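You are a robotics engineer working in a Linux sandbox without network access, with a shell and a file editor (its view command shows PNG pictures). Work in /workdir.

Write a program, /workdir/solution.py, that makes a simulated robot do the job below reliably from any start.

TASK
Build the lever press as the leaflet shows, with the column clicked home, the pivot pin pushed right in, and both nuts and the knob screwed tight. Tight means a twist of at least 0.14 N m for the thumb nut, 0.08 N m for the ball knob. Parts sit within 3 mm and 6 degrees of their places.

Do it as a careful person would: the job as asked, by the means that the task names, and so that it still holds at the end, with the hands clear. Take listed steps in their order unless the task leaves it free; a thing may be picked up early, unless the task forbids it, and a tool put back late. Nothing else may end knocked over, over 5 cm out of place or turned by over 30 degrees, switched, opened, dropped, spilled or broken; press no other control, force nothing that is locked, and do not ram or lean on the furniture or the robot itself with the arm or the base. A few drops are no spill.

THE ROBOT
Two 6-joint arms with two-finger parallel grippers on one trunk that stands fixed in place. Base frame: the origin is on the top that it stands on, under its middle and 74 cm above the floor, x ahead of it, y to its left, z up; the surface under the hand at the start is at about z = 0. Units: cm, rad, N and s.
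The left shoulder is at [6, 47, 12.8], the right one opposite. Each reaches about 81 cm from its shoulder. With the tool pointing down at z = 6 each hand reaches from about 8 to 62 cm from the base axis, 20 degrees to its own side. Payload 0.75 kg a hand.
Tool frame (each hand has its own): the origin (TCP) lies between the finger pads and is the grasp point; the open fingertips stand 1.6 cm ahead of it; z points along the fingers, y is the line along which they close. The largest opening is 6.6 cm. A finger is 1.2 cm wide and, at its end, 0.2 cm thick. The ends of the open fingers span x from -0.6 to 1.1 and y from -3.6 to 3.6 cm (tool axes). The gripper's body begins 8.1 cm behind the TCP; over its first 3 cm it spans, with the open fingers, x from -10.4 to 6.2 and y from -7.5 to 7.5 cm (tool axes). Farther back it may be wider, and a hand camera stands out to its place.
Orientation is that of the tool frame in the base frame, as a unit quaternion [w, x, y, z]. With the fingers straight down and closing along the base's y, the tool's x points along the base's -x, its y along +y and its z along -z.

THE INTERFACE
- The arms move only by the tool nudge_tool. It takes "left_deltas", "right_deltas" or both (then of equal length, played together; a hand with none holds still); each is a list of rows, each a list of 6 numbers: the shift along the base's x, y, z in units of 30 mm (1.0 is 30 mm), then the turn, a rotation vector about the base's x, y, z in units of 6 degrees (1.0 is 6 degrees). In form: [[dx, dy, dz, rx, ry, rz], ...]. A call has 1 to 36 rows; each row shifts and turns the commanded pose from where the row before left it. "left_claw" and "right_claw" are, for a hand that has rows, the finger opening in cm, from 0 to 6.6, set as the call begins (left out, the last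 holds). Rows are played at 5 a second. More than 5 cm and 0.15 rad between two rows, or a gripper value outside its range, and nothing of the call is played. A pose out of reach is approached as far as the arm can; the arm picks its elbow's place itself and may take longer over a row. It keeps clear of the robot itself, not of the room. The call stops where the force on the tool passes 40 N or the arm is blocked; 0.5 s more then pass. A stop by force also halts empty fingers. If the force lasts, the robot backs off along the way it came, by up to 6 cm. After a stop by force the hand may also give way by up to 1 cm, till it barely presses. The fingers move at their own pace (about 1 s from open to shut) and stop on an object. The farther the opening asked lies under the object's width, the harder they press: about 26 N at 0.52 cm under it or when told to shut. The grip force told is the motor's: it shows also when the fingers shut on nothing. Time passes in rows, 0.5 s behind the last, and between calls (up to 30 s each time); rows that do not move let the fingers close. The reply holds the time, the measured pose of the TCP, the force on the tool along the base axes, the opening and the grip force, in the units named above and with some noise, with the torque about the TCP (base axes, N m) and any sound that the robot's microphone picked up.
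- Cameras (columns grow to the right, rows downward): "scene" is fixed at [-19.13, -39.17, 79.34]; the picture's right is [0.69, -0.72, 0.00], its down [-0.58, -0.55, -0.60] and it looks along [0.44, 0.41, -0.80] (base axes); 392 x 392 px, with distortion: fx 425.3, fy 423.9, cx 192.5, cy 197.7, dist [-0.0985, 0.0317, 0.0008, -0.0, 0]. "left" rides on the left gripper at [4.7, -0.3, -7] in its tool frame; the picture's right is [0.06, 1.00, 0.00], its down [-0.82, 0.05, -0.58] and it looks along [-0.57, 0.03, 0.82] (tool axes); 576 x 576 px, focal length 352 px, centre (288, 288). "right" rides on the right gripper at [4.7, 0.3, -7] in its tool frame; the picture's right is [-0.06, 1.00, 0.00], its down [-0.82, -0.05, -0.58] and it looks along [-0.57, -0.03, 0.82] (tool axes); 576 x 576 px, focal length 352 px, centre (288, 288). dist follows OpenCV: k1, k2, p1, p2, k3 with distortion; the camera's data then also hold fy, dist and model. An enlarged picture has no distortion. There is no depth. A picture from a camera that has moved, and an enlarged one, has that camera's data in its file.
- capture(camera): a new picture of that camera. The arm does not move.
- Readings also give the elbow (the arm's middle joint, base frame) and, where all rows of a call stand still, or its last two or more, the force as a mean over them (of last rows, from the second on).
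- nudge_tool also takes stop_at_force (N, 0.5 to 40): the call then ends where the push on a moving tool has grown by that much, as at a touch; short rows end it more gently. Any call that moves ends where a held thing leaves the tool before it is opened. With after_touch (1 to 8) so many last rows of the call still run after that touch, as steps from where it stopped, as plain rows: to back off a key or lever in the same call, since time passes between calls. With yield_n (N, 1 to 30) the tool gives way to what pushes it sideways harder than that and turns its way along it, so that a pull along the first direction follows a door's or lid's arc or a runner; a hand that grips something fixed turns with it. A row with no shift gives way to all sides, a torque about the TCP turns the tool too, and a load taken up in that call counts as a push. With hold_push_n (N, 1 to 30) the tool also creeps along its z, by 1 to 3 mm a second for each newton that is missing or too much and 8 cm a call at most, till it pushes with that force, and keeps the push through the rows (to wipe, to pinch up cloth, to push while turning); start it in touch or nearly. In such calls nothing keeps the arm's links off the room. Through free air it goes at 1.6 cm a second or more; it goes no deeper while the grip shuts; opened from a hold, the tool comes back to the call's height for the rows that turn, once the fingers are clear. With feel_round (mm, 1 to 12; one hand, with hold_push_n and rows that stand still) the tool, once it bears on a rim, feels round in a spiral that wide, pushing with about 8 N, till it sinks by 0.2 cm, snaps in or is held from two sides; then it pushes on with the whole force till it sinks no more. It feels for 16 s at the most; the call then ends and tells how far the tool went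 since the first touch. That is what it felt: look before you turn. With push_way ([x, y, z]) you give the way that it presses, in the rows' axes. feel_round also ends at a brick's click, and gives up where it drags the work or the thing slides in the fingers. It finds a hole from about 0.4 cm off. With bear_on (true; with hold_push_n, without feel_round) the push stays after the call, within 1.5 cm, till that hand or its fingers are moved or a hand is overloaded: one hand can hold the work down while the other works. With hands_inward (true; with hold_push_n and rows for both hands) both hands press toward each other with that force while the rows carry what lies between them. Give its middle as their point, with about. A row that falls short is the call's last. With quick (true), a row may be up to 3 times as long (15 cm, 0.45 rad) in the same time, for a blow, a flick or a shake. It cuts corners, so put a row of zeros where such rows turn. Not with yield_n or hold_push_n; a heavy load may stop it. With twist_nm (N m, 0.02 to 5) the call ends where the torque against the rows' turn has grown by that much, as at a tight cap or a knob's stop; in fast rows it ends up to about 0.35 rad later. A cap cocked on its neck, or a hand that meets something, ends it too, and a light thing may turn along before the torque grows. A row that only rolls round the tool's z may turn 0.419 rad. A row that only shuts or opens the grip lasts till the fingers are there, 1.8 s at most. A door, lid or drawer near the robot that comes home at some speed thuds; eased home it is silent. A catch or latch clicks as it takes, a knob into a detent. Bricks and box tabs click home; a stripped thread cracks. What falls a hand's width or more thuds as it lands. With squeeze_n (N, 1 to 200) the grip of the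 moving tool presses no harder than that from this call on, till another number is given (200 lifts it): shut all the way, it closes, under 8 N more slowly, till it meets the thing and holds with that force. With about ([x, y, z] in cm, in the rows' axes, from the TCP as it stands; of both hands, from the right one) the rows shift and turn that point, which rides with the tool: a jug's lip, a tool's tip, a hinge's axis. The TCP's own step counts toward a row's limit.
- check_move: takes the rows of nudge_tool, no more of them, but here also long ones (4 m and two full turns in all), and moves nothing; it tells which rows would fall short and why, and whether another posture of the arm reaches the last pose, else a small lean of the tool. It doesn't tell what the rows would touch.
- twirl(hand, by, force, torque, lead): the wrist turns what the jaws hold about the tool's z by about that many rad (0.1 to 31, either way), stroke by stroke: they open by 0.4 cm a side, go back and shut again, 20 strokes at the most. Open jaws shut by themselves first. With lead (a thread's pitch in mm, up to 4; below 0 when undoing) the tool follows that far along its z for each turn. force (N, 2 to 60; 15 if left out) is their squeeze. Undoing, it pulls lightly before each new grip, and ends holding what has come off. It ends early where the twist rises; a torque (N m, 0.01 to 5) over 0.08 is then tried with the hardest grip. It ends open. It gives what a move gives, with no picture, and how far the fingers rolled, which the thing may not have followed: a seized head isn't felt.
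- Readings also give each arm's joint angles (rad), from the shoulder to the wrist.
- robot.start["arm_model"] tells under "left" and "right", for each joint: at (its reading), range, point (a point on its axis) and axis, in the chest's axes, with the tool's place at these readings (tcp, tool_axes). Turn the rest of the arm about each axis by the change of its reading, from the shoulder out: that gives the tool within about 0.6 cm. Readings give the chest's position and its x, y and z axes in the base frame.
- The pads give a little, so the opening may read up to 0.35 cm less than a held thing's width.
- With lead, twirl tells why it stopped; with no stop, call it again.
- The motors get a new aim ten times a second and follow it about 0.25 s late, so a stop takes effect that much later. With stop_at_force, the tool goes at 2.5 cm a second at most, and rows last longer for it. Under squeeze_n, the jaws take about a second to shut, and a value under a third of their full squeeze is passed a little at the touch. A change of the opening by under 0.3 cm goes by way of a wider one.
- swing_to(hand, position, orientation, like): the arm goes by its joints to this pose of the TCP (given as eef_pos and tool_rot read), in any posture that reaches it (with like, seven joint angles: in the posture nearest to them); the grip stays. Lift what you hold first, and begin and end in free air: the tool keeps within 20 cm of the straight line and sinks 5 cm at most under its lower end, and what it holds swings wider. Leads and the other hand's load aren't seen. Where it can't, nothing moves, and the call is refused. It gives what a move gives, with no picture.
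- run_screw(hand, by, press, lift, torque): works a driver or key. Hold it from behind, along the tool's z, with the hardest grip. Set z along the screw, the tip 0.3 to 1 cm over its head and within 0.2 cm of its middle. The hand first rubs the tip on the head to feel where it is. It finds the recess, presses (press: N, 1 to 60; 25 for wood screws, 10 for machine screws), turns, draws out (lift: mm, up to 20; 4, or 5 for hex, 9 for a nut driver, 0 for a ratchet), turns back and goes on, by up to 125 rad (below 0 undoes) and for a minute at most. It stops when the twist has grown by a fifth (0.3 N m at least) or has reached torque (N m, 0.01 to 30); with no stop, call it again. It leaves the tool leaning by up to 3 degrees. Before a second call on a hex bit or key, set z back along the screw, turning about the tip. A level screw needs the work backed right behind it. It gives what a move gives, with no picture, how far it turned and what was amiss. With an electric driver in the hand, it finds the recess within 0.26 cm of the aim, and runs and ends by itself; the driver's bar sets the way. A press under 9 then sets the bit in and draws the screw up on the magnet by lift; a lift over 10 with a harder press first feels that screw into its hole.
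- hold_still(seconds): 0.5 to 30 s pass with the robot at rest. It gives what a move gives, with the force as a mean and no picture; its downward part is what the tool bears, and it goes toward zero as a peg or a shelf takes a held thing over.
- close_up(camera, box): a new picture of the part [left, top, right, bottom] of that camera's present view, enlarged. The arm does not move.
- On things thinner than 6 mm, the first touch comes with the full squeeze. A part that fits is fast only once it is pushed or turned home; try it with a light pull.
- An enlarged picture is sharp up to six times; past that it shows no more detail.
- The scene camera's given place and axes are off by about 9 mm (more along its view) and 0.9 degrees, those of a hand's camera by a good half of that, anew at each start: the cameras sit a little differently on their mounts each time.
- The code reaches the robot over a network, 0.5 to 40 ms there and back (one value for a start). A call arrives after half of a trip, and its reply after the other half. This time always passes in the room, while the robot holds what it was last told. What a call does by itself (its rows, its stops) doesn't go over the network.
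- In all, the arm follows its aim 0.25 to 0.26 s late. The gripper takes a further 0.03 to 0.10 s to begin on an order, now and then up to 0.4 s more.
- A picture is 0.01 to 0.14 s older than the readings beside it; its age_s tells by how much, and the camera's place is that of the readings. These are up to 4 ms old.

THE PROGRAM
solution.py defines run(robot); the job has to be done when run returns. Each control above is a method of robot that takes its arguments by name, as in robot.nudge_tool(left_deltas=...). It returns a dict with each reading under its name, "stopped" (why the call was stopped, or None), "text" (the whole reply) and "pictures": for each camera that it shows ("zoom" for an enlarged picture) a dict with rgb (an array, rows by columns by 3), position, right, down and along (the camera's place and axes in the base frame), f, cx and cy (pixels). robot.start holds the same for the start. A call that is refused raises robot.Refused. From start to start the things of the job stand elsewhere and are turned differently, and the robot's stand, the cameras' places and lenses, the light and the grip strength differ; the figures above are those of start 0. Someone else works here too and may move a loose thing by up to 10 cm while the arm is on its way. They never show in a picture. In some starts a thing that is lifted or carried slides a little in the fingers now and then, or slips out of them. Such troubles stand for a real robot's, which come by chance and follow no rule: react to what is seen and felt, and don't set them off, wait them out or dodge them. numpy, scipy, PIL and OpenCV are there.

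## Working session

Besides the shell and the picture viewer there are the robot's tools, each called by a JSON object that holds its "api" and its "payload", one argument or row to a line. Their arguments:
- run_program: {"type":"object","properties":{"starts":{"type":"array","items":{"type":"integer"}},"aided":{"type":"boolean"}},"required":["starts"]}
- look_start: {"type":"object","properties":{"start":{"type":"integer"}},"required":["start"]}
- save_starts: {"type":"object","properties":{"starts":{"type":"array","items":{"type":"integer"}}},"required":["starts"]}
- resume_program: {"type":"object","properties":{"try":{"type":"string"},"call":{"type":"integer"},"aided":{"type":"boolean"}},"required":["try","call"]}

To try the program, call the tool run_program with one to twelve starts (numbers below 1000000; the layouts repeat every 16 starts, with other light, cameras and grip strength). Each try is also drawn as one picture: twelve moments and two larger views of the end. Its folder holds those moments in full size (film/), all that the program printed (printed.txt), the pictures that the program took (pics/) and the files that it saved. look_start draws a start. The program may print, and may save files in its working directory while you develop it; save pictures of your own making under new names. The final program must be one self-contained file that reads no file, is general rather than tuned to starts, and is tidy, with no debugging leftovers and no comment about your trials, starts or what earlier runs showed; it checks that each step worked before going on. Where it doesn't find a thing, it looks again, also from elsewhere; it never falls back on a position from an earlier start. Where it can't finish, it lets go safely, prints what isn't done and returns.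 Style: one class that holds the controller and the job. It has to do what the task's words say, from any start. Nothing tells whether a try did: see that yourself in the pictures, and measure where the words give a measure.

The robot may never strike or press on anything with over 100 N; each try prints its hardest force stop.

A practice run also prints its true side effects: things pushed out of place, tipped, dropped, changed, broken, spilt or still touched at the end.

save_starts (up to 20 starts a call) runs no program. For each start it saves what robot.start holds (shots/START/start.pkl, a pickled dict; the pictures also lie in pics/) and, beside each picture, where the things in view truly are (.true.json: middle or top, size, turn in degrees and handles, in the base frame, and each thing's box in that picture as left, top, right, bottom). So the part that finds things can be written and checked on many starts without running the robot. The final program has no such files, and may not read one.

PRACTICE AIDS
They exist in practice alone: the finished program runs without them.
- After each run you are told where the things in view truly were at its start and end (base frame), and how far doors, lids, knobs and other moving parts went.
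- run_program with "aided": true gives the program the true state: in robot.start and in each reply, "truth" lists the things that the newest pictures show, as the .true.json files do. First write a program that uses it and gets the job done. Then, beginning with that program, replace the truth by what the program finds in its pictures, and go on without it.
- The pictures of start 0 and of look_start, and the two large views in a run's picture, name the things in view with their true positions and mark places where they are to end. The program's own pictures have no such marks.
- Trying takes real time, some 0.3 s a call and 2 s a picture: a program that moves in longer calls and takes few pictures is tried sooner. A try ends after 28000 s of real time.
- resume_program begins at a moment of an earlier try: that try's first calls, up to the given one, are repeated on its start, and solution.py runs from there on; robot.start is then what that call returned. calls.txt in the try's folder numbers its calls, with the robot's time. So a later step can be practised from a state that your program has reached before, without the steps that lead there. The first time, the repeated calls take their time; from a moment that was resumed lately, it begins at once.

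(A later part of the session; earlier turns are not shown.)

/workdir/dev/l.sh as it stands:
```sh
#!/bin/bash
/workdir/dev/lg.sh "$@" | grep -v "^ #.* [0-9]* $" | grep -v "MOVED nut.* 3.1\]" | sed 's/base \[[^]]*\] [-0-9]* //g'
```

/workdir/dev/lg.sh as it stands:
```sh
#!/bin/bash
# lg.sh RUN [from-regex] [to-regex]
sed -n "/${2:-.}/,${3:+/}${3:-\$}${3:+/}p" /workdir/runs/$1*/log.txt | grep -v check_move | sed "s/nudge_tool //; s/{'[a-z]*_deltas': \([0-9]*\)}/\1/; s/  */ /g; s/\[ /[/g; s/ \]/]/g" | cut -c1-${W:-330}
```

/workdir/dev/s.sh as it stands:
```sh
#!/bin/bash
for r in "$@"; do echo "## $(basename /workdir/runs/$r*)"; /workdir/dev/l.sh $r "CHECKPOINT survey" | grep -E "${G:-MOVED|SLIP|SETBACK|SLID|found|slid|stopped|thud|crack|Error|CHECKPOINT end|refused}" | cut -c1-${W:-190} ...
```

{"api": "run_program", "payload": {
  "starts": [16,17,19,21,23,24,25,27,28,30,31],
  "aided": true
}}

```text
start 16: the program ran to its end; ended at 243 s after 215 calls; force stops 0; side effects: none; picture: runs/050_start16/film.png
truly, at the start (base frame, cm): press base middle [24.8, 2.8, 1.9], turned 65.0 degrees; die plate middle [17.4, 36.9, 0.5], turned 162.0 degrees; brass nest middle [10.0, 11.2, 1.2], turned -175.0 degrees; press head middle [42.6, 33.4, 4.4], turned -74.0 degrees; guide bush middle [33.4, -14.0, 1.9], turned 13.0 degrees; return spring middle [17.1, -10.8, 1.1], turned 49.0 degrees; steel ram middle [24.3, -18.5, 5.2], turned -85.0 degrees; finger guard middle [24.7, -23.7, 3.4], turned -85.0 degrees; red lever middle [9.9, -14.9, 1.6], turned -61.0 degrees; pivot pin middle [25.1, -31.0, 0.9], turned -62.0 degrees; thumb nut middle [15.6, 26.9, 0.7], turned -116.0 degrees; square column middle [26.3, 26.1, 5.6], turned -47.0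 degrees; ball knob middle [10.9, -30.5, 1.4], turned 51.0 degrees; wooden holder middle [24.5, -21.1, 1.5], turned -85.0 degrees; leaflet middle [49.6, 3.2, 13.3], turned -94.0 degrees
truly, at the end (base frame, cm): press base middle [24.2, 0.2, 1.9], turned 57.0 degrees; die plate middle [17.4, 36.9, 0.5], turned 162.0 degrees; brass nest middle [10.0, 11.2, 1.2], turned -175.0 degrees; press head middle [42.6, 33.4, 4.4], turned -74.0 degrees; guide bush middle [33.4, -14.0, 1.9], turned 13.0 degrees; return spring middle [17.1, -10.8, 1.1], turned 49.0 degrees; steel ram middle [24.3, -18.5, 5.2], turned -85.0 degrees; finger guard middle [24.7, -23.7, 3.4], turned -85.0 degrees; red lever middle [9.9, -14.9, 1.6], turned -61.0 degrees; pivot pin middle [25.1, -31.0, 0.9], turned -62.0 degrees; thumb nut middle [15.6, 26.9, 0.7], turned -116.0 degrees; thumb nut middle [9.1, 31.7, 0.7], turned 118.0 degrees; square column middle [26.3, 26.1, 5.6], turned -47.0 degrees; ball knob middle [10.9, -30.5, 1.4], turned 51.0 degrees; wooden holder middle [24.5, -21.1, 1.5], turned -85.0 degrees
Setback: there is no grip that takes the plate to its place.
Setback: there is no grip that takes the plate to its place.
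Setback: there is no grip that takes the plate to its place.
Setback: there is no grip that takes the plate to its place.
Setback: there is no grip that takes the plate to its place.
Setback: there is no grip that takes the plate to its place.
Setback: there is no grip that takes the plate to its place.
Setback: there is no grip that takes the plate to its place.
Not fitted: plate, nut, nut, nest, guard, column, head, bush, spring, ram, lever, pin, knob.

start 17: the program ran to its end; ended at 1315 s after 920 calls; force stops 0; side effects: none; picture: runs/050_start17/film.png
truly, at the start (base frame, cm): press base middle [33.9, -7.1, 1.9], turned 176.0 degrees; die plate middle [2.5, 29.0, 0.5], turned 61.0 degrees; brass nest middle [28.3, 6.7, 1.2], turned -10.0 degrees; press head middle [33.1, 12.4, 4.4], turned -179.0 degrees; guide bush middle [37.3, -43.3, 1.9], turned -3.0 degrees; return spring middle [4.5, -9.6, 1.1], turned 3.0 degrees; steel ram middle [38.4, -21.0, 5.2], turned -78.0 degrees; finger guard middle [39.5, -26.1, 3.4], turned -78.0 degrees; red lever middle [24.5, -23.6, 1.6], turned 55.0 degrees; pivot pin middle [9.9, -27.2, 0.9], turned -121.0 degrees; thumb nut middle [12.4, 21.3, 0.7], turned 103.0 degrees; square column middle [34.3, 18.6, 5.6], turned -95.0 degrees; ball knob middle [7.9, -34.4, 1.4], turned 15.0 degrees; wooden holder middle [39.0, -23.5, 1.5], turned -78.0 degrees; leaflet middle [55.7, -3.4, 13.3], turned -89.0 degrees
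truly, at the end (base frame, cm): press base middle [22.2, -4.1, 1.9], turned 175.0 degrees; die plate middle [21.7, -4.0, 1.9], turned 174.0 degrees; brass nest middle [21.7, -4.0, 2.6], turned 174.0 degrees; press head middle [24.9, -4.3, 14.8], turned 175.0 degrees; guide bush middle [21.7, -4.0, 12.1], turned -12.0 degrees; return spring middle [21.6, -3.9, 14.6], turned -73.0 degrees; steel ram middle [21.7, -4.0, 11.9], turned -110.0 degrees; finger guard middle [15.9, -3.5, 4.4], turned 175.0 degrees; red lever middle [21.1, -3.8, 18.3], turned 173.0 degrees; pivot pin middle [25.4, -3.5, 17.9], turned 175.0 degrees; thumb nut middle [21.4, -7.2, 3.1], turned 64.0 degrees; thumb nut middle [22.0, -0.8, 3.1], turned 122.0 degrees; square column middle [28.2, -4.6, 7.0], turned 175.0 degrees; ball knob middle [15.5, -3.0, 19.9], turned -153.0 degrees; wooden holder middle [38.9, -23.5, 1.5], turned -78.0 degrees
Setback: the knob is not home.
Setback: the knob is not home.
The press is built.

start 19: the program ran to its end; ended at 1231 s after 911 calls; force stops 0; side effects: none; picture: runs/050_start19/film.png
truly, at the start (base frame, cm): press base middle [26.6, 3.0, 1.9], turned 35.0 degrees; die plate middle [52.4, 38.6, 0.5], turned -81.0 degrees; brass nest middle [18.0, 17.9, 1.2], turned 136.0 degrees; press head middle [28.3, 42.1, 4.4], turned -55.0 degrees; guide bush middle [21.6, -37.0, 1.9], turned 160.0 degrees; steel ram middle [37.9, -18.7, 5.2], turned -76.0 degrees; finger guard middle [39.2, -23.8, 3.4], turned -76.0 degrees; red lever middle [29.5, -17.4, 1.6], turned -96.0 degrees; pivot pin middle [34.7, -33.7, 0.9], turned -102.0 degrees; thumb nut middle [13.0, 17.5, 0.7], turned -90.0 degrees; thumb nut middle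 [7.1, 31.1, 0.7], turned 5.0 degrees; square column middle [47.4, 25.2, 5.6], turned -121.0 degrees; ball knob middle [13.5, -33.8, 1.4], turned 43.0 degrees; wooden holder middle [38.5, -21.2, 1.5], turned -76.0 degrees; leaflet middle [58.2, -4.1, 13.3], turned -92.0 degrees
truly, at the end (base frame, cm): press base middle [21.0, 0.1, 1.9], turned 36.0 degrees; die plate middle [21.4, 0.4, 1.9], turned -144.0 degrees; brass nest middle [21.4, 0.3, 2.6], turned -144.0 degrees; press head middle [18.8, -1.5, 14.8], turned 36.0 degrees; guide bush middle [21.4, 0.4, 12.1], turned -16.0 degrees; return spring middle [21.4, 0.5, 14.6], turned 56.0 degrees; steel ram middle [21.4, 0.5, 11.9], turned -85.0 degrees; finger guard middle [26.2, 3.8, 4.4], turned -145.0 degrees; red lever middle [22.0, 0.8, 18.3], turned 36.0 degrees; pivot pin middle [19.0, -2.4, 17.9], turned 36.0 degrees; thumb nut middle [19.6, 2.9, 3.1], turned -151.0 degrees; thumb nut middle [23.3, -2.3, 3.1], turned 85.0 degrees; square column middle [16.2, -3.4, 7.0], turned -144.0 degrees; ball knob middle [26.6, 4.1, 19.9], turned 129.0 degrees; wooden holder middle [38.3, -21.2, 1.5], turned -76.0 degrees
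Setback: the column is not home.
The press is built.

start 21: the program ran to its end; ended at 1356 s after 1030 calls; force stops 0; side effects: none; picture: runs/050_start21/film.png
truly, at the start (base frame, cm): press base middle [30.0, 0.0, 1.9], turned 142.0 degrees; die plate middle [37.6, 41.4, 0.5], turned 46.0 degrees; brass nest middle [44.8, 30.8, 1.2], turned -108.0 degrees; press head middle [31.3, 13.3, 4.4], turned 4.0 degrees; guide bush middle [10.3, -29.8, 1.9], turned 36.0 degrees; return spring middle [21.1, -41.5, 1.1], turned 50.0 degrees; steel ram middle [35.0, -15.5, 5.2], turned -85.0 degrees; finger guard middle [35.5, -20.7, 3.4], turned -85.0 degrees; red lever middle [28.6, -23.9, 1.6], turned -85.0 degrees; pivot pin middle [21.3, -19.5, 0.9], turned -98.0 degrees; thumb nut middle [9.7, 24.2, 0.7], turned 46.0 degrees; thumb nut middle [21.6, 43.5, 0.7], turned -39.0 degrees; square column middle [27.2, 30.5, 5.6], turned -58.0 degrees; ball knob middle [4.7, -31.7, 1.4], turned 118.0 degrees; wooden holder middle [35.3, -18.1, 1.5], turned -85.0 degrees; leaflet middle [54.2, -0.9, 13.3], turned -88.0 degrees
truly, at the end (base frame, cm): press base middle [21.7, -2.5, 1.9], turned 138.0 degrees; die plate middle [21.2, -2.3, 1.9], turned -42.0 degrees; brass nest middle [21.3, -2.2, 2.6], turned 138.0 degrees; press head middle [23.6, -4.3, 14.8], turned 138.0 degrees; guide bush middle [21.2, -2.2, 12.1], turned -88.0 degrees; return spring middle [21.1, -2.2, 14.6], turned -23.0 degrees; steel ram middle [21.2, -2.2, 11.9], turned -146.0 degrees; finger guard middle [16.9, 1.8, 4.4], turned -42.0 degrees; red lever middle [20.8, -1.8, 18.3], turned 137.0 degrees; thumb nut middle [23.4, 0.2, 3.1], turned 47.0 degrees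; thumb nut middle [19.1, -4.6, 3.1], turned -117.0 degrees; square column middle [26.1, -6.5, 7.0], turned 138.0 degrees; ball knob middle [16.6, 2.1, 19.9], turned 138.0 degrees; wooden holder middle [35.2, -18.2, 1.5], turned -84.0 degrees
Setback: the nut is not where it was.
Setback: the pin slipped out of the fingers.
Setback: the pin is not home.
Setback: the knob has slid in the fingers.
The press is built.

start 23: the program ran to its end; ended at 1358 s after 1038 calls; force stops 0; side effects: none; picture: runs/050_start23/film.png
truly, at the start (base frame, cm): press base middle [24.2, -1.9, 1.9], turned 52.0 degrees; die plate middle [39.5, 14.0, 0.5], turned -87.0 degrees; brass nest middle [40.4, 41.8, 1.2], turned 10.0 degrees; press head middle [15.2, 19.1, 4.4], turned -93.0 degrees; guide bush middle [51.7, -27.4, 1.9], turned 160.0 degrees; return spring middle [37.4, -4.2, 1.1], turned 124.0 degrees; steel ram middle [42.6, -15.5, 5.2], turned -74.0 degrees; finger guard middle [44.1, -20.5, 3.4], turned -74.0 degrees; red lever middle [31.9, -22.7, 1.6], turned -88.0 degrees; thumb nut middle [24.5, 26.5, 0.7], turned 48.0 degrees; square column middle [43.3, 27.5, 5.6], turned -95.0 degrees; ball knob middle [41.7, -44.3, 1.4], turned 52.0 degrees; wooden holder middle [43.3, -18.0, 1.5], turned -74.0 degrees; leaflet middle [60.2, 1.5, 13.3], turned -88.0 degrees
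truly, at the end (base frame, cm): press base middle [18.2, -1.5, 1.9], turned 41.0 degrees; die plate middle [18.6, -1.2, 1.9], turned 41.0 degrees; brass nest middle [18.6, -1.2, 2.6], turned -139.0 degrees; press head middle [16.2, -3.2, 14.8], turned 41.0 degrees; guide bush middle [18.6, -1.1, 12.1], turned 135.0 degrees; return spring middle [18.6, -1.1, 14.6], turned -45.0 degrees; steel ram middle [18.6, -1.1, 11.9], turned 102.0 degrees; finger guard middle [23.1, 2.7, 4.4], turned -139.0 degrees; red lever middle [19.2, -0.8, 18.3], turned 40.0 degrees; pivot pin middle [16.4, -4.1, 18.0], turned 44.0 degrees; thumb nut middle [20.7, -3.6, 3.1], turned 3.0 degrees; thumb nut middle [16.5, 1.3, 3.1], turned 159.0 degrees; square column middle [13.7, -5.4, 7.0], turned -49.0 degrees; ball knob middle [23.5, 2.9, 19.9], turned -169.0 degrees; wooden holder middle [43.2, -18.0, 1.5], turned -73.0 degrees
truly, parts that move: brown box left lid wing turns from 90 (shut) to 0 (open) degrees: 0 at the start, 0 to 0 on the way, 0 at the end
Setback: the nut slipped out of the fingers.
Setback: the nest slipped out of the fingers.
Setback: the pin slipped out of the fingers.
The press is built.

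start 24: the program ran to its end; ended at 451 s after 312 calls; force stops 0; side effects: none; picture: runs/050_start24/film.png
truly, at the start (base frame, cm): press base middle [24.8, -3.5, 1.9], turned -140.0 degrees; die plate middle [2.9, 8.7, 0.5], turned -82.0 degrees; brass nest middle [25.8, 11.7, 1.2], turned -42.0 degrees; press head middle [44.5, 26.4, 4.4], turned 67.0 degrees; return spring middle [39.8, -29.2, 1.1], turned 167.0 degrees; steel ram middle [34.4, -18.3, 5.2], turned -84.0 degrees; finger guard middle [34.9, -23.4, 3.4], turned -84.0 degrees; red lever middle [21.9, -23.7, 1.6], turned -136.0 degrees; pivot pin middle [8.7, -30.2, 0.9], turned -73.0 degrees; thumb nut middle [12.2, 30.8, 0.7], turned -29.0 degrees; thumb nut middle [8.8, 35.6, 0.7], turned -19.0 degrees; square column middle [27.2, 21.6, 5.6], turned -48.0 degrees; ball knob middle [22.4, -36.2, 1.4], turned 164.0 degrees; wooden holder middle [34.7, -20.9, 1.5], turned -84.0 degrees; leaflet middle [55.1, -4.5, 13.3], turned -89.0 degrees
truly, at the end (base frame, cm): press base middle [24.8, -3.5, 1.9], turned -140.0 degrees; die plate middle [24.3, -3.8, 1.9], turned 40.0 degrees; brass nest middle [25.8, 11.7, 1.2], turned -42.0 degrees; press head middle [44.5, 26.4, 4.4], turned 67.0 degrees; guide bush middle [40.8, -33.6, 1.9], turned 152.0 degrees; return spring middle [39.8, -29.2, 1.1], turned 167.0 degrees; steel ram middle [34.4, -18.3, 5.2], turned -84.0 degrees; finger guard middle [34.9, -23.4, 3.4], turned -84.0 degrees; red lever middle [21.9, -23.7, 1.6], turned -136.0 degrees; pivot pin middle [8.7, -30.2, 0.9], turned -73.0 degrees; thumb nut middle [22.3, -1.4, 3.1], turned -49.0 degrees; thumb nut middle [8.8, 35.6, 0.7], turned -19.0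 degrees; square column middle [27.2, 21.6, 5.6], turned -48.0 degrees; ball knob middle [22.4, -36.2, 1.4], turned 164.0 degrees; wooden holder middle [34.7, -20.9, 1.5], turned -84.0 degrees
Setback: there is no grip that takes the nut to its place.
Setback: there is no grip that takes the nut to its place.
Setback: there is no grip that takes the nut to its place.
Setback: there is no grip that takes the nut to its place.
Setback: there is no grip that takes the nut to its place.
Setback: there is no grip that takes the nut to its place.
Setback: there is no grip that takes the nut to its place.
Setback: there is no grip that takes the nut to its place.
Not fitted: nut, nest, guard, column, head, bush, spring, ram, lever, pin, knob.

start 25: the program ran to its end; ended at 1718 s after 1180 calls; force stops 0; side effects: none; picture: runs/050_start25/film.png
truly, at the start (base frame, cm): press base middle [20.3, -5.6, 1.9], turned 30.0 degrees; die plate middle [32.9, 32.1, 0.5], turned -63.0 degrees; brass nest middle [39.3, 1.5, 1.2], turned -141.0 degrees; press head middle [22.8, 13.7, 4.4], turned 70.0 degrees; guide bush middle [46.5, -34.5, 1.9], turned -169.0 degrees; return spring middle [24.6, -37.2, 1.1], turned -93.0 degrees; steel ram middle [39.5, -17.8, 5.2], turned -112.0 degrees; finger guard middle [37.5, -22.6, 3.4], turned -112.0 degrees; red lever middle [28.4, -25.3, 1.6], turned -82.0 degrees; pivot pin middle [22.7, -26.9, 0.9], turned -100.0 degrees; thumb nut middle [31.4, 18.3, 0.7], turned -116.0 degrees; thumb nut middle [13.8, 35.0, 0.7], turned 70.0 degrees; square column middle [38.9, 17.5, 5.6], turned -95.0 degrees; wooden holder middle [38.5, -20.2, 1.5], turned -112.0 degrees; leaflet middle [56.4, -5.8, 13.3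], turned -90.0 degrees
truly, at the end (base frame, cm): press base middle [20.3, -5.3, 1.9], turned 30.0 degrees; die plate middle [20.7, -5.1, 1.9], turned -149.0 degrees; brass nest middle [20.7, -5.1, 2.6], turned -150.0 degrees; press head middle [17.9, -6.7, 14.8], turned 31.0 degrees; guide bush middle [48.6, -33.9, 1.1], turned -167.0 degrees; return spring middle [24.6, -37.2, 1.1], turned -93.0 degrees; steel ram middle [39.4, -17.9, 5.2], turned -112.0 degrees; finger guard middle [25.8, -2.1, 4.4], turned 30.0 degrees; red lever middle [28.4, -25.3, 1.6], turned -82.0 degrees; pivot pin middle [22.7, -26.9, 0.9], turned -100.0 degrees; thumb nut middle [19.1, -2.3, 3.1], turned -161.0 degrees; thumb nut middle [22.3, -7.9, 3.1], turned -46.0 degrees; square column middle [15.1, -8.4, 7.0], turned 121.0 degrees; ball knob middle [14.2, -36.4, 1.4], turned -11.0 degrees; wooden holder middle [38.4, -20.3, 1.5], turned -112.0 degrees
Setback: the nest has turned in the fingers.
Setback: the bush slipped out of the fingers.
Setback: the bush is not where it was.
Setback: the bush is not where it was.
Setback: the bush is nowhere to be seen.
Setback: the bush is not where it was.
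Setback: the bush is not where it was.
Setback: the bush is not where it was.
Setback: the bush is not where it was.
Not fitted: bush, spring, ram, lever, pin, knob.

start 27: the program ran to its end; ended at 1819 s after 1243 calls; force stops 1, the hardest at 40 N; side effects: none; picture: runs/050_start27/film.png
truly, at the start (base frame, cm): press base middle [22.9, -13.6, 1.9], turned 76.0 degrees; die plate middle [16.2, 17.5, 0.5], turned 138.0 degrees; brass nest middle [25.4, 32.4, 1.2], turned 22.0 degrees; press head middle [38.8, 15.9, 4.4], turned 129.0 degrees; guide bush middle [28.4, 3.9, 1.9], turned 91.0 degrees; return spring middle [37.0, -3.0, 1.1], turned 129.0 degrees; steel ram middle [41.6, -24.8, 5.2], turned -101.0 degrees; finger guard middle [40.6, -29.9, 3.4], turned -101.0 degrees; red lever middle [33.2, -21.0, 1.6], turned -90.0 degrees; pivot pin middle [17.3, -28.2, 0.9], turned -85.0 degrees; thumb nut middle [18.6, 31.3, 0.7], turned 117.0 degrees; thumb nut middle [34.1, 44.3, 0.7], turned -52.0 degrees; square column middle [40.4, 24.2, 5.6], turned -75.0 degrees; ball knob middle [19.3, -40.4, 1.4], turned -141.0 degrees; wooden holder middle [41.1, -27.3, 1.5], turned -101.0 degrees; leaflet middle [57.2, 9.3, 13.3], turned -91.0 degrees
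truly, at the end (base frame, cm): press base middle [25.1, -12.4, 1.9], turned 71.0 degrees; die plate middle [25.3, -11.9, 1.9], turned 72.0 degrees; brass nest middle [25.4, 32.4, 1.2], turned 22.0 degrees; press head middle [38.8, 15.9, 4.4], turned 129.0 degrees; guide bush middle [28.4, 3.9, 1.9], turned 91.0 degrees; steel ram middle [41.6, -24.8, 5.2], turned -101.0 degrees; finger guard middle [40.6, -29.9, 3.4], turned -101.0 degrees; red lever middle [33.2, -21.0, 1.6], turned -90.0 degrees; pivot pin middle [15.2, -14.4, 0.9], turned 143.0 degrees; thumb nut middle [22.3, -10.9, 3.1], turned 62.0 degrees; square column middle [40.4, 24.2, 5.6], turned -75.0 degrees; ball knob middle [19.3, -40.4, 1.4], turned -141.0 degrees; wooden holder middle [41.1, -27.3, 1.5], turned -101.0 degrees
Setback: the nut has left its stud.
Setback: the nut is not where it was.
Setback: the nut is not where it was.
Setback: there is no grip that takes the nut to its place.
Setback: the nut is nowhere to be seen.
Setback: the nut is not where it was.
Setback: the nut is not where it was.
Setback: the nut has left its stud.
Not fitted: nut, nest, guard, column, head, bush, spring, ram, lever, pin, knob.

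start 28: the program ran to its end; ended at 1274 s after 897 calls; force stops 1, the hardest at 40 N; side effects: none; picture: runs/050_start28/film.png
truly, at the start (base frame, cm): press base middle [30.7, 0.9, 1.9], turned -57.0 degrees; die plate middle [22.9, 26.3, 0.5], turned -35.0 degrees; brass nest middle [36.1, 21.3, 1.2], turned -84.0 degrees; press head middle [45.3, 13.5, 4.4], turned -92.0 degrees; guide bush middle [17.1, 0.4, 1.9], turned -144.0 degrees; return spring middle [41.0, -16.4, 1.1], turned 84.0 degrees; steel ram middle [39.1, -25.9, 5.2], turned -61.0 degrees; finger guard middle [41.6, -30.4, 3.4], turned -61.0 degrees; red lever middle [30.6, -28.2, 1.6], turned -89.0 degrees; pivot pin middle [16.0, -30.2, 0.9], turned -65.0 degrees; thumb nut middle [30.9, 38.9, 0.7], turned -179.0 degrees; thumb nut middle [27.2, 46.6, 0.7], turned -146.0 degrees; square column middle [38.4, 28.6, 5.6], turned -102.0 degrees; ball knob middle [26.1, -36.4, 1.4], turned 101.0 degrees; wooden holder middle [40.3, -28.1, 1.5], turned -61.0 degrees; leaflet middle [61.8, 2.1, 13.3], turned -90.0 degrees
truly, at the end (base frame, cm): press base middle [28.1, -1.9, 1.9], turned -55.0 degrees; die plate middle [28.4, -2.4, 1.9], turned -55.0 degrees; brass nest middle [28.4, -2.4, 2.6], turned 126.0 degrees; press head middle [26.6, 0.3, 14.8], turned -55.0 degrees; guide bush middle [28.5, -2.3, 12.1], turned -73.0 degrees; return spring middle [28.5, -2.3, 14.6], turned 169.0 degrees; steel ram middle [28.4, -2.3, 11.9], turned 2.0 degrees; finger guard middle [31.8, -7.1, 4.4], turned -55.0 degrees; red lever middle [28.8, -2.9, 18.3], turned -55.0 degrees; pivot pin middle [25.7, 0.2, 17.9], turned -55.0 degrees; thumb nut middle [31.0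, -0.5, 3.1], turned 112.0 degrees; thumb nut middle [25.8, -4.2, 3.1], turned 123.0 degrees; square column middle [24.7, 3.0, 7.0], turned -145.0 degrees; ball knob middle [32.0, -7.5, 19.9], turned 114.0 degrees; wooden holder middle [40.3, -28.1, 1.5], turned -60.0 degrees
Setback: the lever has turned in the fingers.
Setback: the pin is not home.
The press is built.

start 30: the program ran to its end; ended at 729 s after 568 calls; force stops 0; side effects: none; picture: runs/050_start30/film.png
truly, at the start (base frame, cm): press base middle [15.7, -0.8, 1.9], turned -110.0 degrees; die plate middle [5.0, 23.1, 0.5], turned 88.0 degrees; brass nest middle [33.1, 5.7, 1.2], turned -58.0 degrees; press head middle [18.5, 41.1, 4.4], turned 39.0 degrees; guide bush middle [7.6, -21.2, 1.9], turned -52.0 degrees; return spring middle [17.5, -22.7, 1.1], turned -38.0 degrees; steel ram middle [32.9, -28.8, 5.2], turned -60.0 degrees; finger guard middle [35.5, -33.3, 3.4], turned -60.0 degrees; red lever middle [37.2, -8.4, 1.6], turned 154.0 degrees; pivot pin middle [12.1, -35.3, 0.9], turned -119.0 degrees; thumb nut middle [16.9, 19.5, 0.7], turned 35.0 degrees; thumb nut middle [21.9, 33.3, 0.7], turned 153.0 degrees; square column middle [37.1, 16.7, 5.6], turned -57.0 degrees; ball knob middle [20.6, -39.8, 1.4], turned -175.0 degrees; wooden holder middle [34.2, -31.0, 1.5], turned -60.0 degrees; leaflet middle [56.4, -2.8, 13.3], turned -90.0 degrees
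truly, at the end (base frame, cm): press base middle [15.7, -0.8, 1.9], turned -110.0 degrees; die plate middle [15.5, -1.3, 1.9], turned 70.0 degrees; brass nest middle [15.5, -1.3, 3.0], turned -110.0 degrees; press head middle [18.5, 41.1, 4.4], turned 39.0 degrees; guide bush middle [7.6, -21.2, 1.9], turned -52.0 degrees; return spring middle [17.5, -22.7, 1.1], turned -38.0 degrees; steel ram middle [32.8, -28.8, 5.2], turned -60.0 degrees; finger guard middle [13.5, -6.8, 4.4], turned 70.0 degrees; red lever middle [37.2, -8.4, 1.6], turned 154.0 degrees; pivot pin middle [12.1, -35.3, 0.9], turned -119.0 degrees; thumb nut middle [12.5, -0.2, 3.1], turned -25.0 degrees; thumb nut middle [18.5, -2.4, 3.1], turned -36.0 degrees; square column middle [17.7, 4.8, 7.0], turned -110.0 degrees; ball knob middle [20.6, -39.8, 1.4], turned -175.0 degrees; wooden holder middle [34.1, -31.0, 1.5], turned -60.0 degrees
Setback: there is no grip that takes the head to its place.
Setback: there is no grip that takes the head to its place.
Setback: there is no grip that takes the head to its place.
Setback: there is no grip that takes the head to its place.
Setback: there is no grip that takes the head to its place.
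Setback: there is no grip that takes the head to its place.
Setback: there is no grip that takes the head to its place.
Setback: there is no grip that takes the head to its place.
Not fitted: head, bush, spring, ram, lever, pin, knob.

start 31: the program ran to its end; ended at 1403 s after 885 calls; force stops 1, the hardest at 40 N; side effects: none; picture: runs/050_start31/film.png
truly, at the start (base frame, cm): press base middle [37.1, -3.3, 1.9], turned -96.0 degrees; die plate middle [41.7, 12.1, 0.5], turned -117.0 degrees; brass nest middle [20.9, 3.6, 1.2], turned 16.0 degrees; press head middle [35.7, 29.3, 4.4], turned -70.0 degrees; guide bush middle [27.0, 10.6, 1.9], turned 31.0 degrees; return spring middle [44.3, -28.9, 1.1], turned 56.0 degrees; steel ram middle [34.9, -21.0, 5.2], turned -80.0 degrees; finger guard middle [35.8, -26.1, 3.4], turned -80.0 degrees; red lever middle [22.9, -15.0, 1.6], turned -124.0 degrees; pivot pin middle [13.9, -26.6, 0.9], turned -123.0 degrees; thumb nut middle [12.8, 23.5, 0.7], turned 140.0 degrees; thumb nut middle [38.5, 44.2, 0.7], turned 174.0 degrees; square column middle [38.7, 20.2, 5.6], turned -50.0 degrees; ball knob middle [22.8, -44.6, 1.4], turned -59.0 degrees; wooden holder middle [35.4, -23.5, 1.5], turned -80.0 degrees; leaflet middle [60.4, 2.9, 13.3], turned -86.0 degrees
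truly, at the end (base frame, cm): press base middle [37.3, -4.7, 1.9], turned -94.0 degrees; die plate middle [37.3, -5.2, 1.9], turned -94.0 degrees; brass nest middle [20.9, 3.6, 1.2], turned 16.0 degrees; press head middle [35.7, 29.3, 4.4], turned -70.0 degrees; guide bush middle [27.0, 10.6, 1.9], turned 31.0 degrees; return spring middle [44.3, -28.9, 1.1], turned 56.0 degrees; steel ram middle [34.9, -21.0, 5.2], turned -80.0 degrees; finger guard middle [35.8, -26.1, 3.4], turned -80.0 degrees; red lever middle [22.9, -15.0, 1.6], turned -124.0 degrees; pivot pin middle [13.9, -26.6, 0.9], turned -123.0 degrees; thumb nut middle [34.1, -4.9, 3.1], turned 105.0 degrees; thumb nut middle [38.5, 44.2, 0.7], turned 174.0 degrees; square column middle [38.7, 20.2, 5.6], turned -50.0 degrees; ball knob middle [22.8, -44.6, 1.4], turned -59.0 degrees; wooden holder middle [35.4, -23.5, 1.5], turned -80.0 degrees
Setback: the plate slipped out of the fingers.
Setback: the nut has left its stud.
Setback: the plate has turned in the fingers.
Setback: the plate slipped out of the fingers.
Setback: the plate is nowhere to be seen.
Setback: the plate is nowhere to be seen.
Setback: the plate is nowhere to be seen.
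Setback: the plate is nowhere to be seen.
Setback: the plate is nowhere to be seen.
Not fitted: plate, nut, nut, nest, guard, column, head, bush, spring, ram, lever, pin, knob.
```

```bash
cd /workdir
G="MOVED|SLIP|slipped|left the tool" N=9 W=185 dev/s.sh 050_start17 050_start19 050_start21 050_start23 050_start25 050_start27 050_start28 050_start30 050_start31 | sed 's/F \[[^]]*\]//; s/(the readings.*//'
```

```text
## 050_start17
## 050_start19
 SLIP plate #89 [-0.11 0.73 -0.06] tool [21. 1. 7.] at [21.4, 0.3, 6.0] tilt 0 w 3.96
 SLIP nut #157 [-0.09 -0.77 0.02] tool [11. 6. 5.] at [11.3, 5.7, 3.4] tilt 1 w 2.12
 MOVED nut #161..161 [13. 17.5 0.7] -90.0 -> [11.4 5.7 0.7] 77.0 tilt 1 tools [11. 6. 2.] [22. -37. 27.]
 MOVED nut #161..162 [11.4 5.7 0.7] 77.0 -> [13. 17.5 0.7] -90.0 tilt 0 tools [11. 6. 2.] [22. -37. 27.]
 MOVED nut #162..162 [13. 17.5 0.7] -90.0 -> [11.4 5.7 0.7] 77.0 tilt 0 tools [11. 6. 2.] [22. -37. 27.]
 MOVED nut #162..163 [11.4 5.7 0.7] 77.0 -> [13. 17.5 0.7] -90.0 tilt 0 tools [11. 6. 2.] [22. -37. 27.]
 MOVED nut #163..163 [13. 17.5 0.7] -90.0 -> [11.4 5.7 0.7] 77.0 tilt 0 tools [11. 6. 2.] [22. -37. 27.]
 MOVED nut #163..164 [11.4 5.7 0.7] 77.0 -> [13. 17.5 0.7] -90.0 tilt 0 tools [11. 6. 7.] [22. -37. 27.]
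 MOVED nut #164..164 [13. 17.5 0.7] -90.0 -> [11.4 5.7 0.7] 77.0 tilt 0 tools [11. 6. 7.] [22. -37. 27.]
## 050_start21
 MOVED nut #114..115 [9.7 24.2 0.7] 46.0 -> [4. 23.5 0.7] 53.0 tilt 0 tools [21. -2. 8.] [22. -38. 27.]
 SLIP pin #739 [-4.29 3.98 22.14] tool [21. -19. 24.] at [20.0, -14.7, 0.9] tilt 90 w 0.0
 #739 r t=987 36 [20.95 -19.9 23.85]  w 0.0 23 stopped in row 9 (right hand): the held thing left the tool
 SETBACK the pin slipped out of the fingers
 MOVED lever #800..801 [20.3 -2.3 18.4] 139.0 -> [20.9 -1.7 18.3] 136.0 tilt 2 tools [22. 38. 27.] [25. -4. 19.]
 MOVED pin #800..801 [24.2 -4.5 18.2] 134.0 -> [24.9 -3.6 17.9] 143.0 tilt 92 tools [22. 38. 27.] [25. -4. 19.]
## 050_start23
 #256 l t=364 7 [12.82 31.83 6.53]  w 0.01 26 stopped in row 7 (left hand): the held thing left the tool
 SETBACK the nut slipped out of the fingers
 #426 l t=553 34 [40.25 42.03 7.59]  w 0.0 26 stopped in row 1 (left hand): the held thing left the tool
 SETBACK the nest slipped out of the fingers
 SLIP bush #642 [-0.24 0.74 0.05] tool [32. -5. 19.] at [32.2, -4.8, 17.4] tilt 22 w 2.39
 SLIP ram #732 [-0.38 -0.66 0.03] tool [21. -3. 28.] at [20.5, -3.2, 22.9] tilt 0 w 2.08
 SLIP pin #829 [0.59 8.81 9.72] tool [21. -26. 11.] at [19.1, -17.3, 0.9] tilt 90 w 0.0
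 #829 r t=1059 36 [20.95 -26.43 11.15]  w 0.0 22 stopped in row 11 (right hand): the held thing left the tool
 SETBACK the pin slipped out of the fingers
## 050_start25
 SLIP bush #594 [-0.32 2.03 16.99] tool [47. -35. 20.] at [48.6, -33.9, 1.1] tilt 81 w 0.04
 #594 r t=841 36 [46.57 -34.51 20.05]  w 0.04 22 stopped in row 8 (right hand): the held thing left the tool
 SETBACK the bush slipped out of the fingers
## 050_start27
 MOVED base #319..320 [22.8 -13.6 1.9] 76.0 -> [25. -12.9 1.9] 73.0 tilt 0 tools [22. 38. 27.] [20. -13. 4.]
 MOVED plate #319..320 [22.9 -13.1 1.9] 77.0 -> [25.1 -12.4 1.9] 73.0 tilt 0 tools [22. 38. 27.] [20. -13. 4.]
 MOVED pin #1211..1212 [17.3 -28.2 0.9] -85.0 -> [17.7 -28.8 0.9] -108.0 tilt 90 tools [22. 38. 27.] [16. -29. 2.]
 MOVED pin #1212..1213 [17.7 -28.8 0.9] -108.0 -> [17.5 -28.8 5.2] -108.0 tilt 90 tools [22. 38. 27.] [16. -29. 2.]
 SLIP nut #1216 [3.54 -19.19 1.14] tool [21. -12. 8.] at [22.3, -10.9, 3.1] tilt 0 w 1.85
 MOVED pin #1215..1216 [17.5 -28.8 5.2] -108.0 -> [22.5 -10.4 8.8] -33.0 tilt 146 tools [22. 38. 27.] [15. -29. 6.]
 SLIP nut #1218 [0.76 0.37 0.97] tool [21. -14. 8.] at [22.3, -10.9, 3.1] tilt 0 w 1.85
 MOVED pin #1217..1218 [22.5 -10.4 8.8] -33.0 -> [21.6 -11.8 9.8] -34.0 tilt 157 tools [22. 38. 27.] [21. -12. 8.]
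 SLIP nut #1219 [-1.24 -0.16 -0.39] tool [20. -14. 7.] at [22.3, -10.9, 3.1] tilt 0 w 1.85
## 050_start28
 SLIP nest #328 [0.03 -1.27 0.21] tool [33. -1. 10.] at [32.8, -2.1, 8.5] tilt 3 w 2.18
## 050_start30
 SLIP nut #216 [1.21 -1.72 -0.01] tool [19. -3. 8.] at [18.3, -2.3, 6.3] tilt 1 w 2.11
 SLIP nest #302 [0.47 -0.79 0.02] tool [19. 0. 7.] at [18.3, 1.0, 5.6] tilt 1 w 2.19
 SLIP guard #355 [-0.55 -1.29 -0.02] tool [14. -4. 11.] at [14.0, -3.9, 7.9] tilt 0 w 0.38
 SLIP column #390 [-1.06 -0.4 -0.09] tool [17. 1. 17.] at [16.7, 1.9, 11.4] tilt 0 w 1.55
## 050_start31
 #87 l t=166 7 [41.31 11.72 6.06]  w 0.0 26 stopped in row 7 (left hand): the held thing left the tool
 SETBACK the plate slipped out of the fingers
 MOVED base #264..265 [35.4 -5.9 1.9] -93.0 -> [37.7 -4.3 1.9] -94.0 tilt 0 tools [22. 38. 27.] [32. -6. 4.]
 MOVED plate #264..265 [35.4 -6.4 1.9] -93.0 -> [37.7 -4.8 1.9] -94.0 tilt 0 tools [22. 38. 27.] [32. -6. 4.]
 #307 r t=488 8 [37.5 -5.08 5.98]  w 0.0 26 stopped in row 8 (right hand): the held thing left the tool
 SETBACK the plate slipped out of the fingers
```

```bash
cd /workdir && W=190 dev/lg.sh 050_start27 "#306" "#324" | grep -v MOVED;  W=190 dev/lg.sh 050_start31 "#255" "#270" | grep -v MOVED; for r in 050_start27 050_start31; do dev/l.sh $r | grep -E "=====|slid" | head -6; done
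```

```text
 #306 r t=507 3 [19.84 -12.3 3.87] F [0.4 -1.6 0.4] w 2.09 31 
 #307 r t=508 3 [19.84 -12.31 3.87] F [1.7 3.5 2.] w 2.09 31 
 #308 r t=509 3 [19.85 -12.32 3.87] F [-0.4 0. 0.2] w 2.09 31 
 #309 r t=510 3 [19.85 -12.32 3.87] F [0.8 0.7 0.2] w 2.09 31 
 #310 r t=511 3 [19.85 -12.33 3.86] F [1.2 1.6 0.5] w 2.09 32 
 #311 r t=513 3 [19.85 -12.34 3.86] F [1.4 0.9 0.8] w 2.09 30 
 #312 r t=514 3 [19.84 -12.35 3.86] F [0.9 0.4 0.5] w 2.09 31 
 #313 r t=515 3 [19.84 -12.36 3.85] F [-0.8 -4.6 -0.6] w 2.09 31 
 #314 r t=516 3 [19.83 -12.36 3.85] F [-0.4 -5.8 -0.7] w 2.09 30 
 #315 r t=517 3 [19.82 -12.37 3.85] F [-0.8 -1.3 -0.3] w 2.09 30 
 @ 35.8 0.12 [0.01 -0.03 -0.12] 2.09 TRUE [-0.04 -0.1 0.] yaw 95 tilt 0 z [2.4, 3.8] base [22.8, -13.6] 76 0
 #316 r t=518 3 [19.81 -12.37 3.85] F [-0.7 -0.6 -0.5] w 2.09 31 
 #317 r t=520 3 [19.81 -12.37 3.84] F [-1.8 -2.1 2.8] w 2.09 31 
 @ 36.2 0.13 [-0. -0.03 -0.13] 2.09 TRUE [-0.04 -0.1 0.] yaw 72 tilt 0 z [2.4, 3.8] base [22.8, -13.6] 76 0
 #318 r t=521 3 [19.8 -12.37 3.84] F [-2.6 -2.4 -0.1] w 2.09 31 
 @ 36.31 0.11 [-0.01 -0.03 -0.13] 2.09 TRUE [-0.04 -0.1 0.] yaw 66 tilt 0 z [2.4, 3.8] base [22.8, -13.6] 76 0
 #319 r t=522 2 [19.83 -12.31 3.84] F [1.5 5.3 1.9] w 3.1 0 
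 #320 r t=526 19 [19.68 -12.93 3.7] F [-1.1 -5.2 4.] w 3.17 3 
 #321 r t=528 2 [19.77 -12.62 3.73] F [-1.2 -1.3 0.5] w 0.04 24 
 SETBACK the nut has left its stud
 #322 swing_to l t=528 {} [22.22 38.06 26.73] F [-4.4 3.1 -7.7] w 3.5 0 
 #323 l t=529 2 [22.22 38.02 26.74] F [-3.7 4.4 -7.2] w 3.5 0 
 #324 swing_to r t=530 {} [19.78 -12.52 3.71] F [1.2 3.5 2.5] w 0.04 24 
 #255 r t=417 3 [32.54 -6.88 3.87] F [-0.4 -2.7 -1.] w 2.1 33 
 #256 r t=418 3 [32.54 -6.89 3.86] F [-2.8 -4.2 -0.1] w 2.1 33 
 #257 r t=419 3 [32.54 -6.9 3.85] F [4. 6.6 3.] w 2.1 33 
 #258 r t=420 3 [32.53 -6.9 3.85] F [4.4 5.1 3.3] w 2.12 33 
 #259 r t=422 3 [32.52 -6.9 3.84] F [2.3 4.5 3.4] w 2.12 33 
 #260 r t=423 3 [32.52 -6.91 3.84] F [0.3 -1.5 0.6] w 2.12 33 
 #261 r t=424 3 [32.51 -6.91 3.83] F [5.2 7.5 3.2] w 2.09 33 
 #262 r t=425 3 [32.5 -6.91 3.83] F [5.3 7.6 4.6] w 2.09 33 
 #263 r t=426 3 [32.5 -6.9 3.83] F [-0.8 -0.5 -0.1] w 2.09 33 
 #264 r t=427 2 [32.5 -6.91 3.82] F [-0.7 -0.2 0.4] w 3.19 0 
 #265 r t=431 19 [32.63 -7.08 3.83] F [-1.7 -2.4 1.2] w 3.19 0 
 #266 r t=433 2 [32.64 -7.05 3.87] F [-6.9 -13.5 -2.3] w 0.0 26 
 SETBACK the nut has left its stud
 #267 swing_to l t=434 {} [22.45 37.47 26.63] F [-4.4 0.9 -8.] w 3.6 0 
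 #268 l t=434 2 [22.47 37.48 26.67] F [-4.7 0.5 -7.8] w 3.6 0 
 #269 swing_to r t=435 {} [32.65 -7.01 3.91] F [-4. -3.2 -1.1] w 0.0 25 
 #270 r t=436 4 [32.64 -7. 3.91] F [-1.8 -4. -1.] w 0.0 26 
 ===== plate left 4.2 0 [14. 3.] False
 ===== plate right 2.1 0 False False
 ===== nut left 3.9 0 [14. 0.] False
 ===== nut right 1.8 0 False False
 ===== nut left 4.0 0 [14. 0.] False
 ===== nut right 1.8 0 False False
 slid 2 [1.05 0.47 -0.18] 1.8470385255117296
 ===== plate left 5.9 0 [14. -6.] False
 ===== plate left 7.3 -8 [14. -6.] False
 ===== plate right 2.8 0 False False
 ===== nut left 4.0 0 [14. 0.] False
 ===== nut right 1.9 0 False False
```

```bash
cd /workdir && W=170 dev/l.sh 050_start30 "===== nest" "CHECKPOINT nest" | tail -19; W=170 dev/l.sh 050_start25 "===== nest" "SETBACK" | tail -9;  W=170 dev/l.sh 048_start29 "===== nest" "CHECKPOINT nest" | grep -E "settled|gap"
```

```text
 settled [-0.1 0.1 0.9] TRUE [-0.02 -0.15 0.94] yaw 0 tilt 18 z [1.9, 5.2] 0
 entered [0.02 0.02 0.37] TRUE [0.04 -0.02 0.44] yaw 0 tilt 18 z [1.4, 4.7] 0
 entered [0.02 0.02 0.37] TRUE [0.04 -0.02 0.44] yaw 0 tilt 18 z [1.4, 4.7] 0
 SLID TRUE [0.04 -0.02 0.44] yaw 0 tilt 18 z [1.4, 4.7] 0
 fit#324 nest held 0.64 len 39 [0.01 -0.73 -0.02] [-22.07 0.46 -0.03]
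 entered [0.7 -0.23 0.35] TRUE [0.04 -0.02 0.44] yaw 0 tilt 18 z [1.4, 4.7] 0
 left [0.22 -0.05 0.46] TRUE [0. 0.08 0.73] yaw 0 tilt 9 z [1.8, 4.7] 0
 fit#327 nest held 0.56 len 39 [-0.02 0.02 0.15] [-1.8 0.12 0.2]
 wiggled [0.16 -0.02 0.43] TRUE [0.04 -0.02 0.64] yaw 0 tilt 10 z [1.8, 4.7] 0
 left [0.08 0.01 0.29] TRUE [0.04 -0.02 0.54] yaw 0 tilt 13 z [1.6, 4.7] 0
 fit#330 nest held 0.59 len 40 [-0. -0.02 0.04] [-2.4 0.14 -0.06]
 wiggled [0.04 0.02 0.21] TRUE [0.07 -0.11 0.54] yaw 0 tilt 15 z [1.5, 4.6] 0
 left [0.04 0.02 0.21] TRUE [0.07 -0.11 0.54] yaw 0 tilt 15 z [1.5, 4.6] 0
 fit#333 nest held 0.57 len 40 [0.01 0.12 0.01] [3.11 -0.26 -0.08]
 wiggled [0.05 0.01 0.16] TRUE [0.04 -0.02 0.44] yaw 0 tilt 17 z [1.4, 4.6] 0
 fit#337 plate 0.72 len 30 [0.03 0. 0.09] [-0.31 -0.02 -0.53]
 fit#337 nest 0.61 len 40 [-0.03 -0.12 0.09] [2.92 1.48 0.55]
 gap [0.09] TRUE [0.04 -0.02 0.44] yaw 0 tilt 17 z [1.4, 4.6] 0
CHECKPOINT nest real 519 cpu 63 337
 ===== bush right 5.3 0 False False
 fit#583 bush 0.76 len 30 [-0.08 -0.02 -0.12] [0.24 0.01 0.51]
 fit#586 bush 0.76 len 30 [-0.02 0.01 0.] [0.02 0. 0.]
 fit#588 bush 0.74 len 30 [-0.01 0.01 0.06] [-0.17 -0.04 -0.01]
 took [0.06 0.02 -0.21] 2.41
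 fit#591 bush held 0.73 len 27 [-0.03 -0.01 0.] [-0.43 0.53 0.04]
 SLIP bush #594 [-0.32 2.03 16.99] tool [47. -35. 20.] at [48.6, -33.9, 1.1] tilt 81 w 0.04
 #594 r t=841 36 [46.57 -34.51 20.05] F [5.4 2.1 5.3] w 0.04 22 stopped in row 8 (right hand): the held thing left the tool
 SETBACK the bush slipped out of the fingers
 settled [-0.08 -0.04 1.43] TRUE [0.04 -0.05 1.53] yaw 179 tilt 25 z [2.3, 6.0] 0
 settled [-0.13 -0.01 1.24] TRUE [0.08 0.04 1.33] yaw 179 tilt 19 z [2.2, 5.6] 0
 gap [0.03] TRUE [-0.05 -0. 0.44] yaw 179 tilt 18 z [1.4, 4.7] 0
```

```bash
cd /workdir && cat > dev/gaps.sh <<'E'
#!/bin/bash
# inspections that were not plainly fine
for r in "$@"; do for d in /workdir/runs/$r*; do dev/l.sh $(basename $d) | awk -v R=$(basename $d) '/=====/{n=$2} /^ fit#/{if($3!="held"){last=$2" "$3}} /^ gap/{print R, last, $0}'; done; done | sed 's/_start//; s/z \[.*//' | python3 -c "
import sys,re
for l in sys.stdin:
    g=[float(x) for x in re.search(r'gap \[([^]]*)',l)[1].split()];m=re.search(r'TRUE \[([^]]*)\] yaw \S+ tilt (\d+)',l)
    t=[float(x) for x in m[1].split()] if m else [0]*3
    if not g or max(g)>.12 or abs(t[2])>.16 or abs(t[1])>.25 or m and 2<int(m[2])%90<88: print(l.strip())
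"
E
chmod +x dev/gaps.sh; dev/gaps.sh 047 050
```

```text
04718 nut 0.64  gap [0.14 0.02] TRUE [0.01 0.02 -0.] yaw 30 tilt 0
04718 nut 0.64  gap [0.17 0.07] TRUE [-0.01 0.02 -0.] yaw 37 tilt 0
04718 guard 0.81  gap [0.27 0.15] TRUE [-0.05 0.02 -0.] yaw -179 tilt 0
04718 column 0.71  gap [0.14 0.] TRUE [-0. -0.01 -0.02] yaw 90 tilt 0
04718 head 0.74  gap [0.12 0.2] TRUE [0.05 0.01 -0.] yaw 0 tilt 1
04718 bush 0.72  gap [0.16 0.05] TRUE [-0. 0.02 -0.05] yaw -17 tilt 1
04718 spring 0.66  gap [0.32 0.02] TRUE [0. -0.08 -0.1] yaw -113 tilt 1
04718 knob 0.88  gap [0.01] TRUE [0.17 -0.36 -0.25] yaw -124 tilt 1
04719 plate 0.62  gap [0.13 0.03] TRUE [-0.08 0.07 0.] yaw -180 tilt 0
04719 nut 0.70  gap [0.24 0.08] TRUE [-0.02 0.05 0.] yaw -82 tilt 0
04719 nut 0.70  gap [0.33 0.04] TRUE [0.07 -0.03 0.] yaw 168 tilt 0
04719 lever 0.76  gap [1.01 1.08] TRUE [-0.92 -0.06 -0.] yaw 0 tilt 9
04722 nut 0.61  gap [0.46 0.13] TRUE [0.03 -0.03 0.] yaw -120 tilt 0
04726 nut 0.65  gap [0.36 0.05] TRUE [-0. -0.04 -0.] yaw 134 tilt 0
04726 nut 0.61  gap [0.46 0.08] TRUE [0.12 0.01 0.] yaw 164 tilt 0
04726 head 0.68  gap [0.27 0.11] TRUE [0.05 -0. 0.] yaw 0 tilt 1
04726 knob 0.88  gap [0.16 0.06] TRUE [0.21 -0.37 -0.25] yaw 52 tilt 2
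05017 nut 0.67  gap [0.44 0.] TRUE [0.02 0.03 0.] yaw -53 tilt 0
05017 nut 0.60  gap [0.46 0.08] TRUE [0.03 -0.04 -0.] yaw -111 tilt 0
05017 guard 0.89  gap [0.19 0.04] TRUE [-0.13 0.05 -0.] yaw 0 tilt 0
05017 head 0.71  gap [0.1 0.15] TRUE [0.03 0.06 -0.] yaw 0 tilt 1
05017 bush 0.72  gap [0.15 0.12] TRUE [-0. 0.04 -0.05] yaw 172 tilt 1
05017 spring 0.70  gap [0.18 0.13] TRUE [0.1 0.05 -0.1] yaw 112 tilt 1
05017 knob 0.72  gap [0.24 inf 0.51] TRUE [0.09 -0.21 -0.25] yaw 32 tilt 2
05017 knob 0.82  gap [inf inf 0.49 0.21] TRUE [0.11 -0.41 -0.25] yaw 32 tilt 1
05017 knob 0.82  gap [inf 0.15] TRUE [0.12 -0.51 -0.25] yaw 32 tilt 2
05019 plate 0.66  gap [0.15 0.15] TRUE [-0.08 0.07 0.] yaw -180 tilt 0
05019 nut 0.69  gap [0.2 0.05] TRUE [0.01 -0.01 0.] yaw 48 tilt 0
05019 nut 0.69  gap [0.34 0.06] TRUE [0.07 -0.03 0.] yaw 172 tilt 0
05019 column 0.76  gap [0.17 0.17] TRUE [0.06 -0.01 -0.02] yaw -180 tilt 0
05019 knob 0.79  gap [0.03] TRUE [0.23 -0.06 -0.25] yaw 93 tilt 2
05021 nut 0.72  gap [0.31 0.04] TRUE [-0.01 0.05 0.] yaw -92 tilt 0
05021 nut 0.71  gap [0.33 0.04] TRUE [-0.05 0.03 0.] yaw 105 tilt 0
05021 guard 0.82  gap [0.17 0.09] TRUE [-0.01 0.02 0.] yaw -180 tilt 0
05021 pin 0.65  gap [0.64 0.63] TRUE [0.19 -0.57 -0.1] yaw 5 tilt 92
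05021 knob 0.89  gap [0.09] TRUE [0.22 -0.01 -0.25] yaw 0 tilt 2
05021 pin 0.67  gap [0.13] TRUE [0.14 -0.08 -0.1] yaw 5 tilt 92
05023 nut 0.76  gap [0.3 0.] TRUE [-0.07 0.04 0.] yaw -38 tilt 0
05023 nut 0.78  gap [0.28 0.] TRUE [-0.01 -0.05 0.] yaw 118 tilt 0
05023 guard 0.85  gap [0.14 0.06] TRUE [-0.07 0.02 0.] yaw -180 tilt 0
05023 spring 0.67  gap [0.22 0.12] TRUE [-0.08 0.03 -0.1] yaw -89 tilt 1
05023 knob 0.83  gap [0.25 0.06] TRUE [0.24 -0.16 -0.25] yaw 150 tilt 2
05024 nut 0.67  gap [0.28 0.09] TRUE [0.07 -0.02 0.] yaw 91 tilt 0
05025 nut 0.55  gap [0.33 0.03] TRUE [-0.04 -0. 0.] yaw 169 tilt 0
05027 nut 0.66  gap [inf 0.04] TRUE [-0.03 -0.02 0.] yaw 120 tilt 0
05028 nut 0.73  gap [0.4 0.04] TRUE [0.06 -0. 0.] yaw 178 tilt 0
05028 nut 0.68  gap [0.35 0.03] TRUE [-0.07 0.04 0.] yaw 166 tilt 0
05028 guard 0.79  gap [0.19 0.04] TRUE [-0.07 0.05 0.] yaw 0 tilt 0
05028 column 0.72  gap [0.66 0.05] TRUE [0.04 0.03 -0.02] yaw -90 tilt 0
05028 head 0.75  gap [0.31 0.] TRUE [0.09 0.03 0.] yaw 0 tilt 1
05028 spring 0.66  gap [0.2 0.01] TRUE [0.16 -0.1 -0.1] yaw -136 tilt 1
05028 lever 0.74  gap [0.3 0.13] TRUE [0.34 0.16 -0.1] yaw 1 tilt 4
05028 pin 0.76  gap [0.29 0.28] TRUE [0.17 -0.23 0.] yaw 0 tilt 91
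05028 knob 0.88  gap [0.5 0.02] TRUE [0.17 -0.02 -0.25] yaw 169 tilt 2
05030 nut 0.67  gap [0.32 0.1] TRUE [0.03 -0.01 0.] yaw 85 tilt 0
05030 nut 0.71  gap [0.22 0.04] TRUE [0.05 -0.02 0.] yaw 74 tilt 0
05030 nest 0.61  gap [0.09] TRUE [0.04 -0.02 0.44] yaw 0 tilt 17
05031 plate 0.41  gap [inf 0.8 1.22] TRUE [-0. 0.03 0.] yaw 0 tilt 0
```

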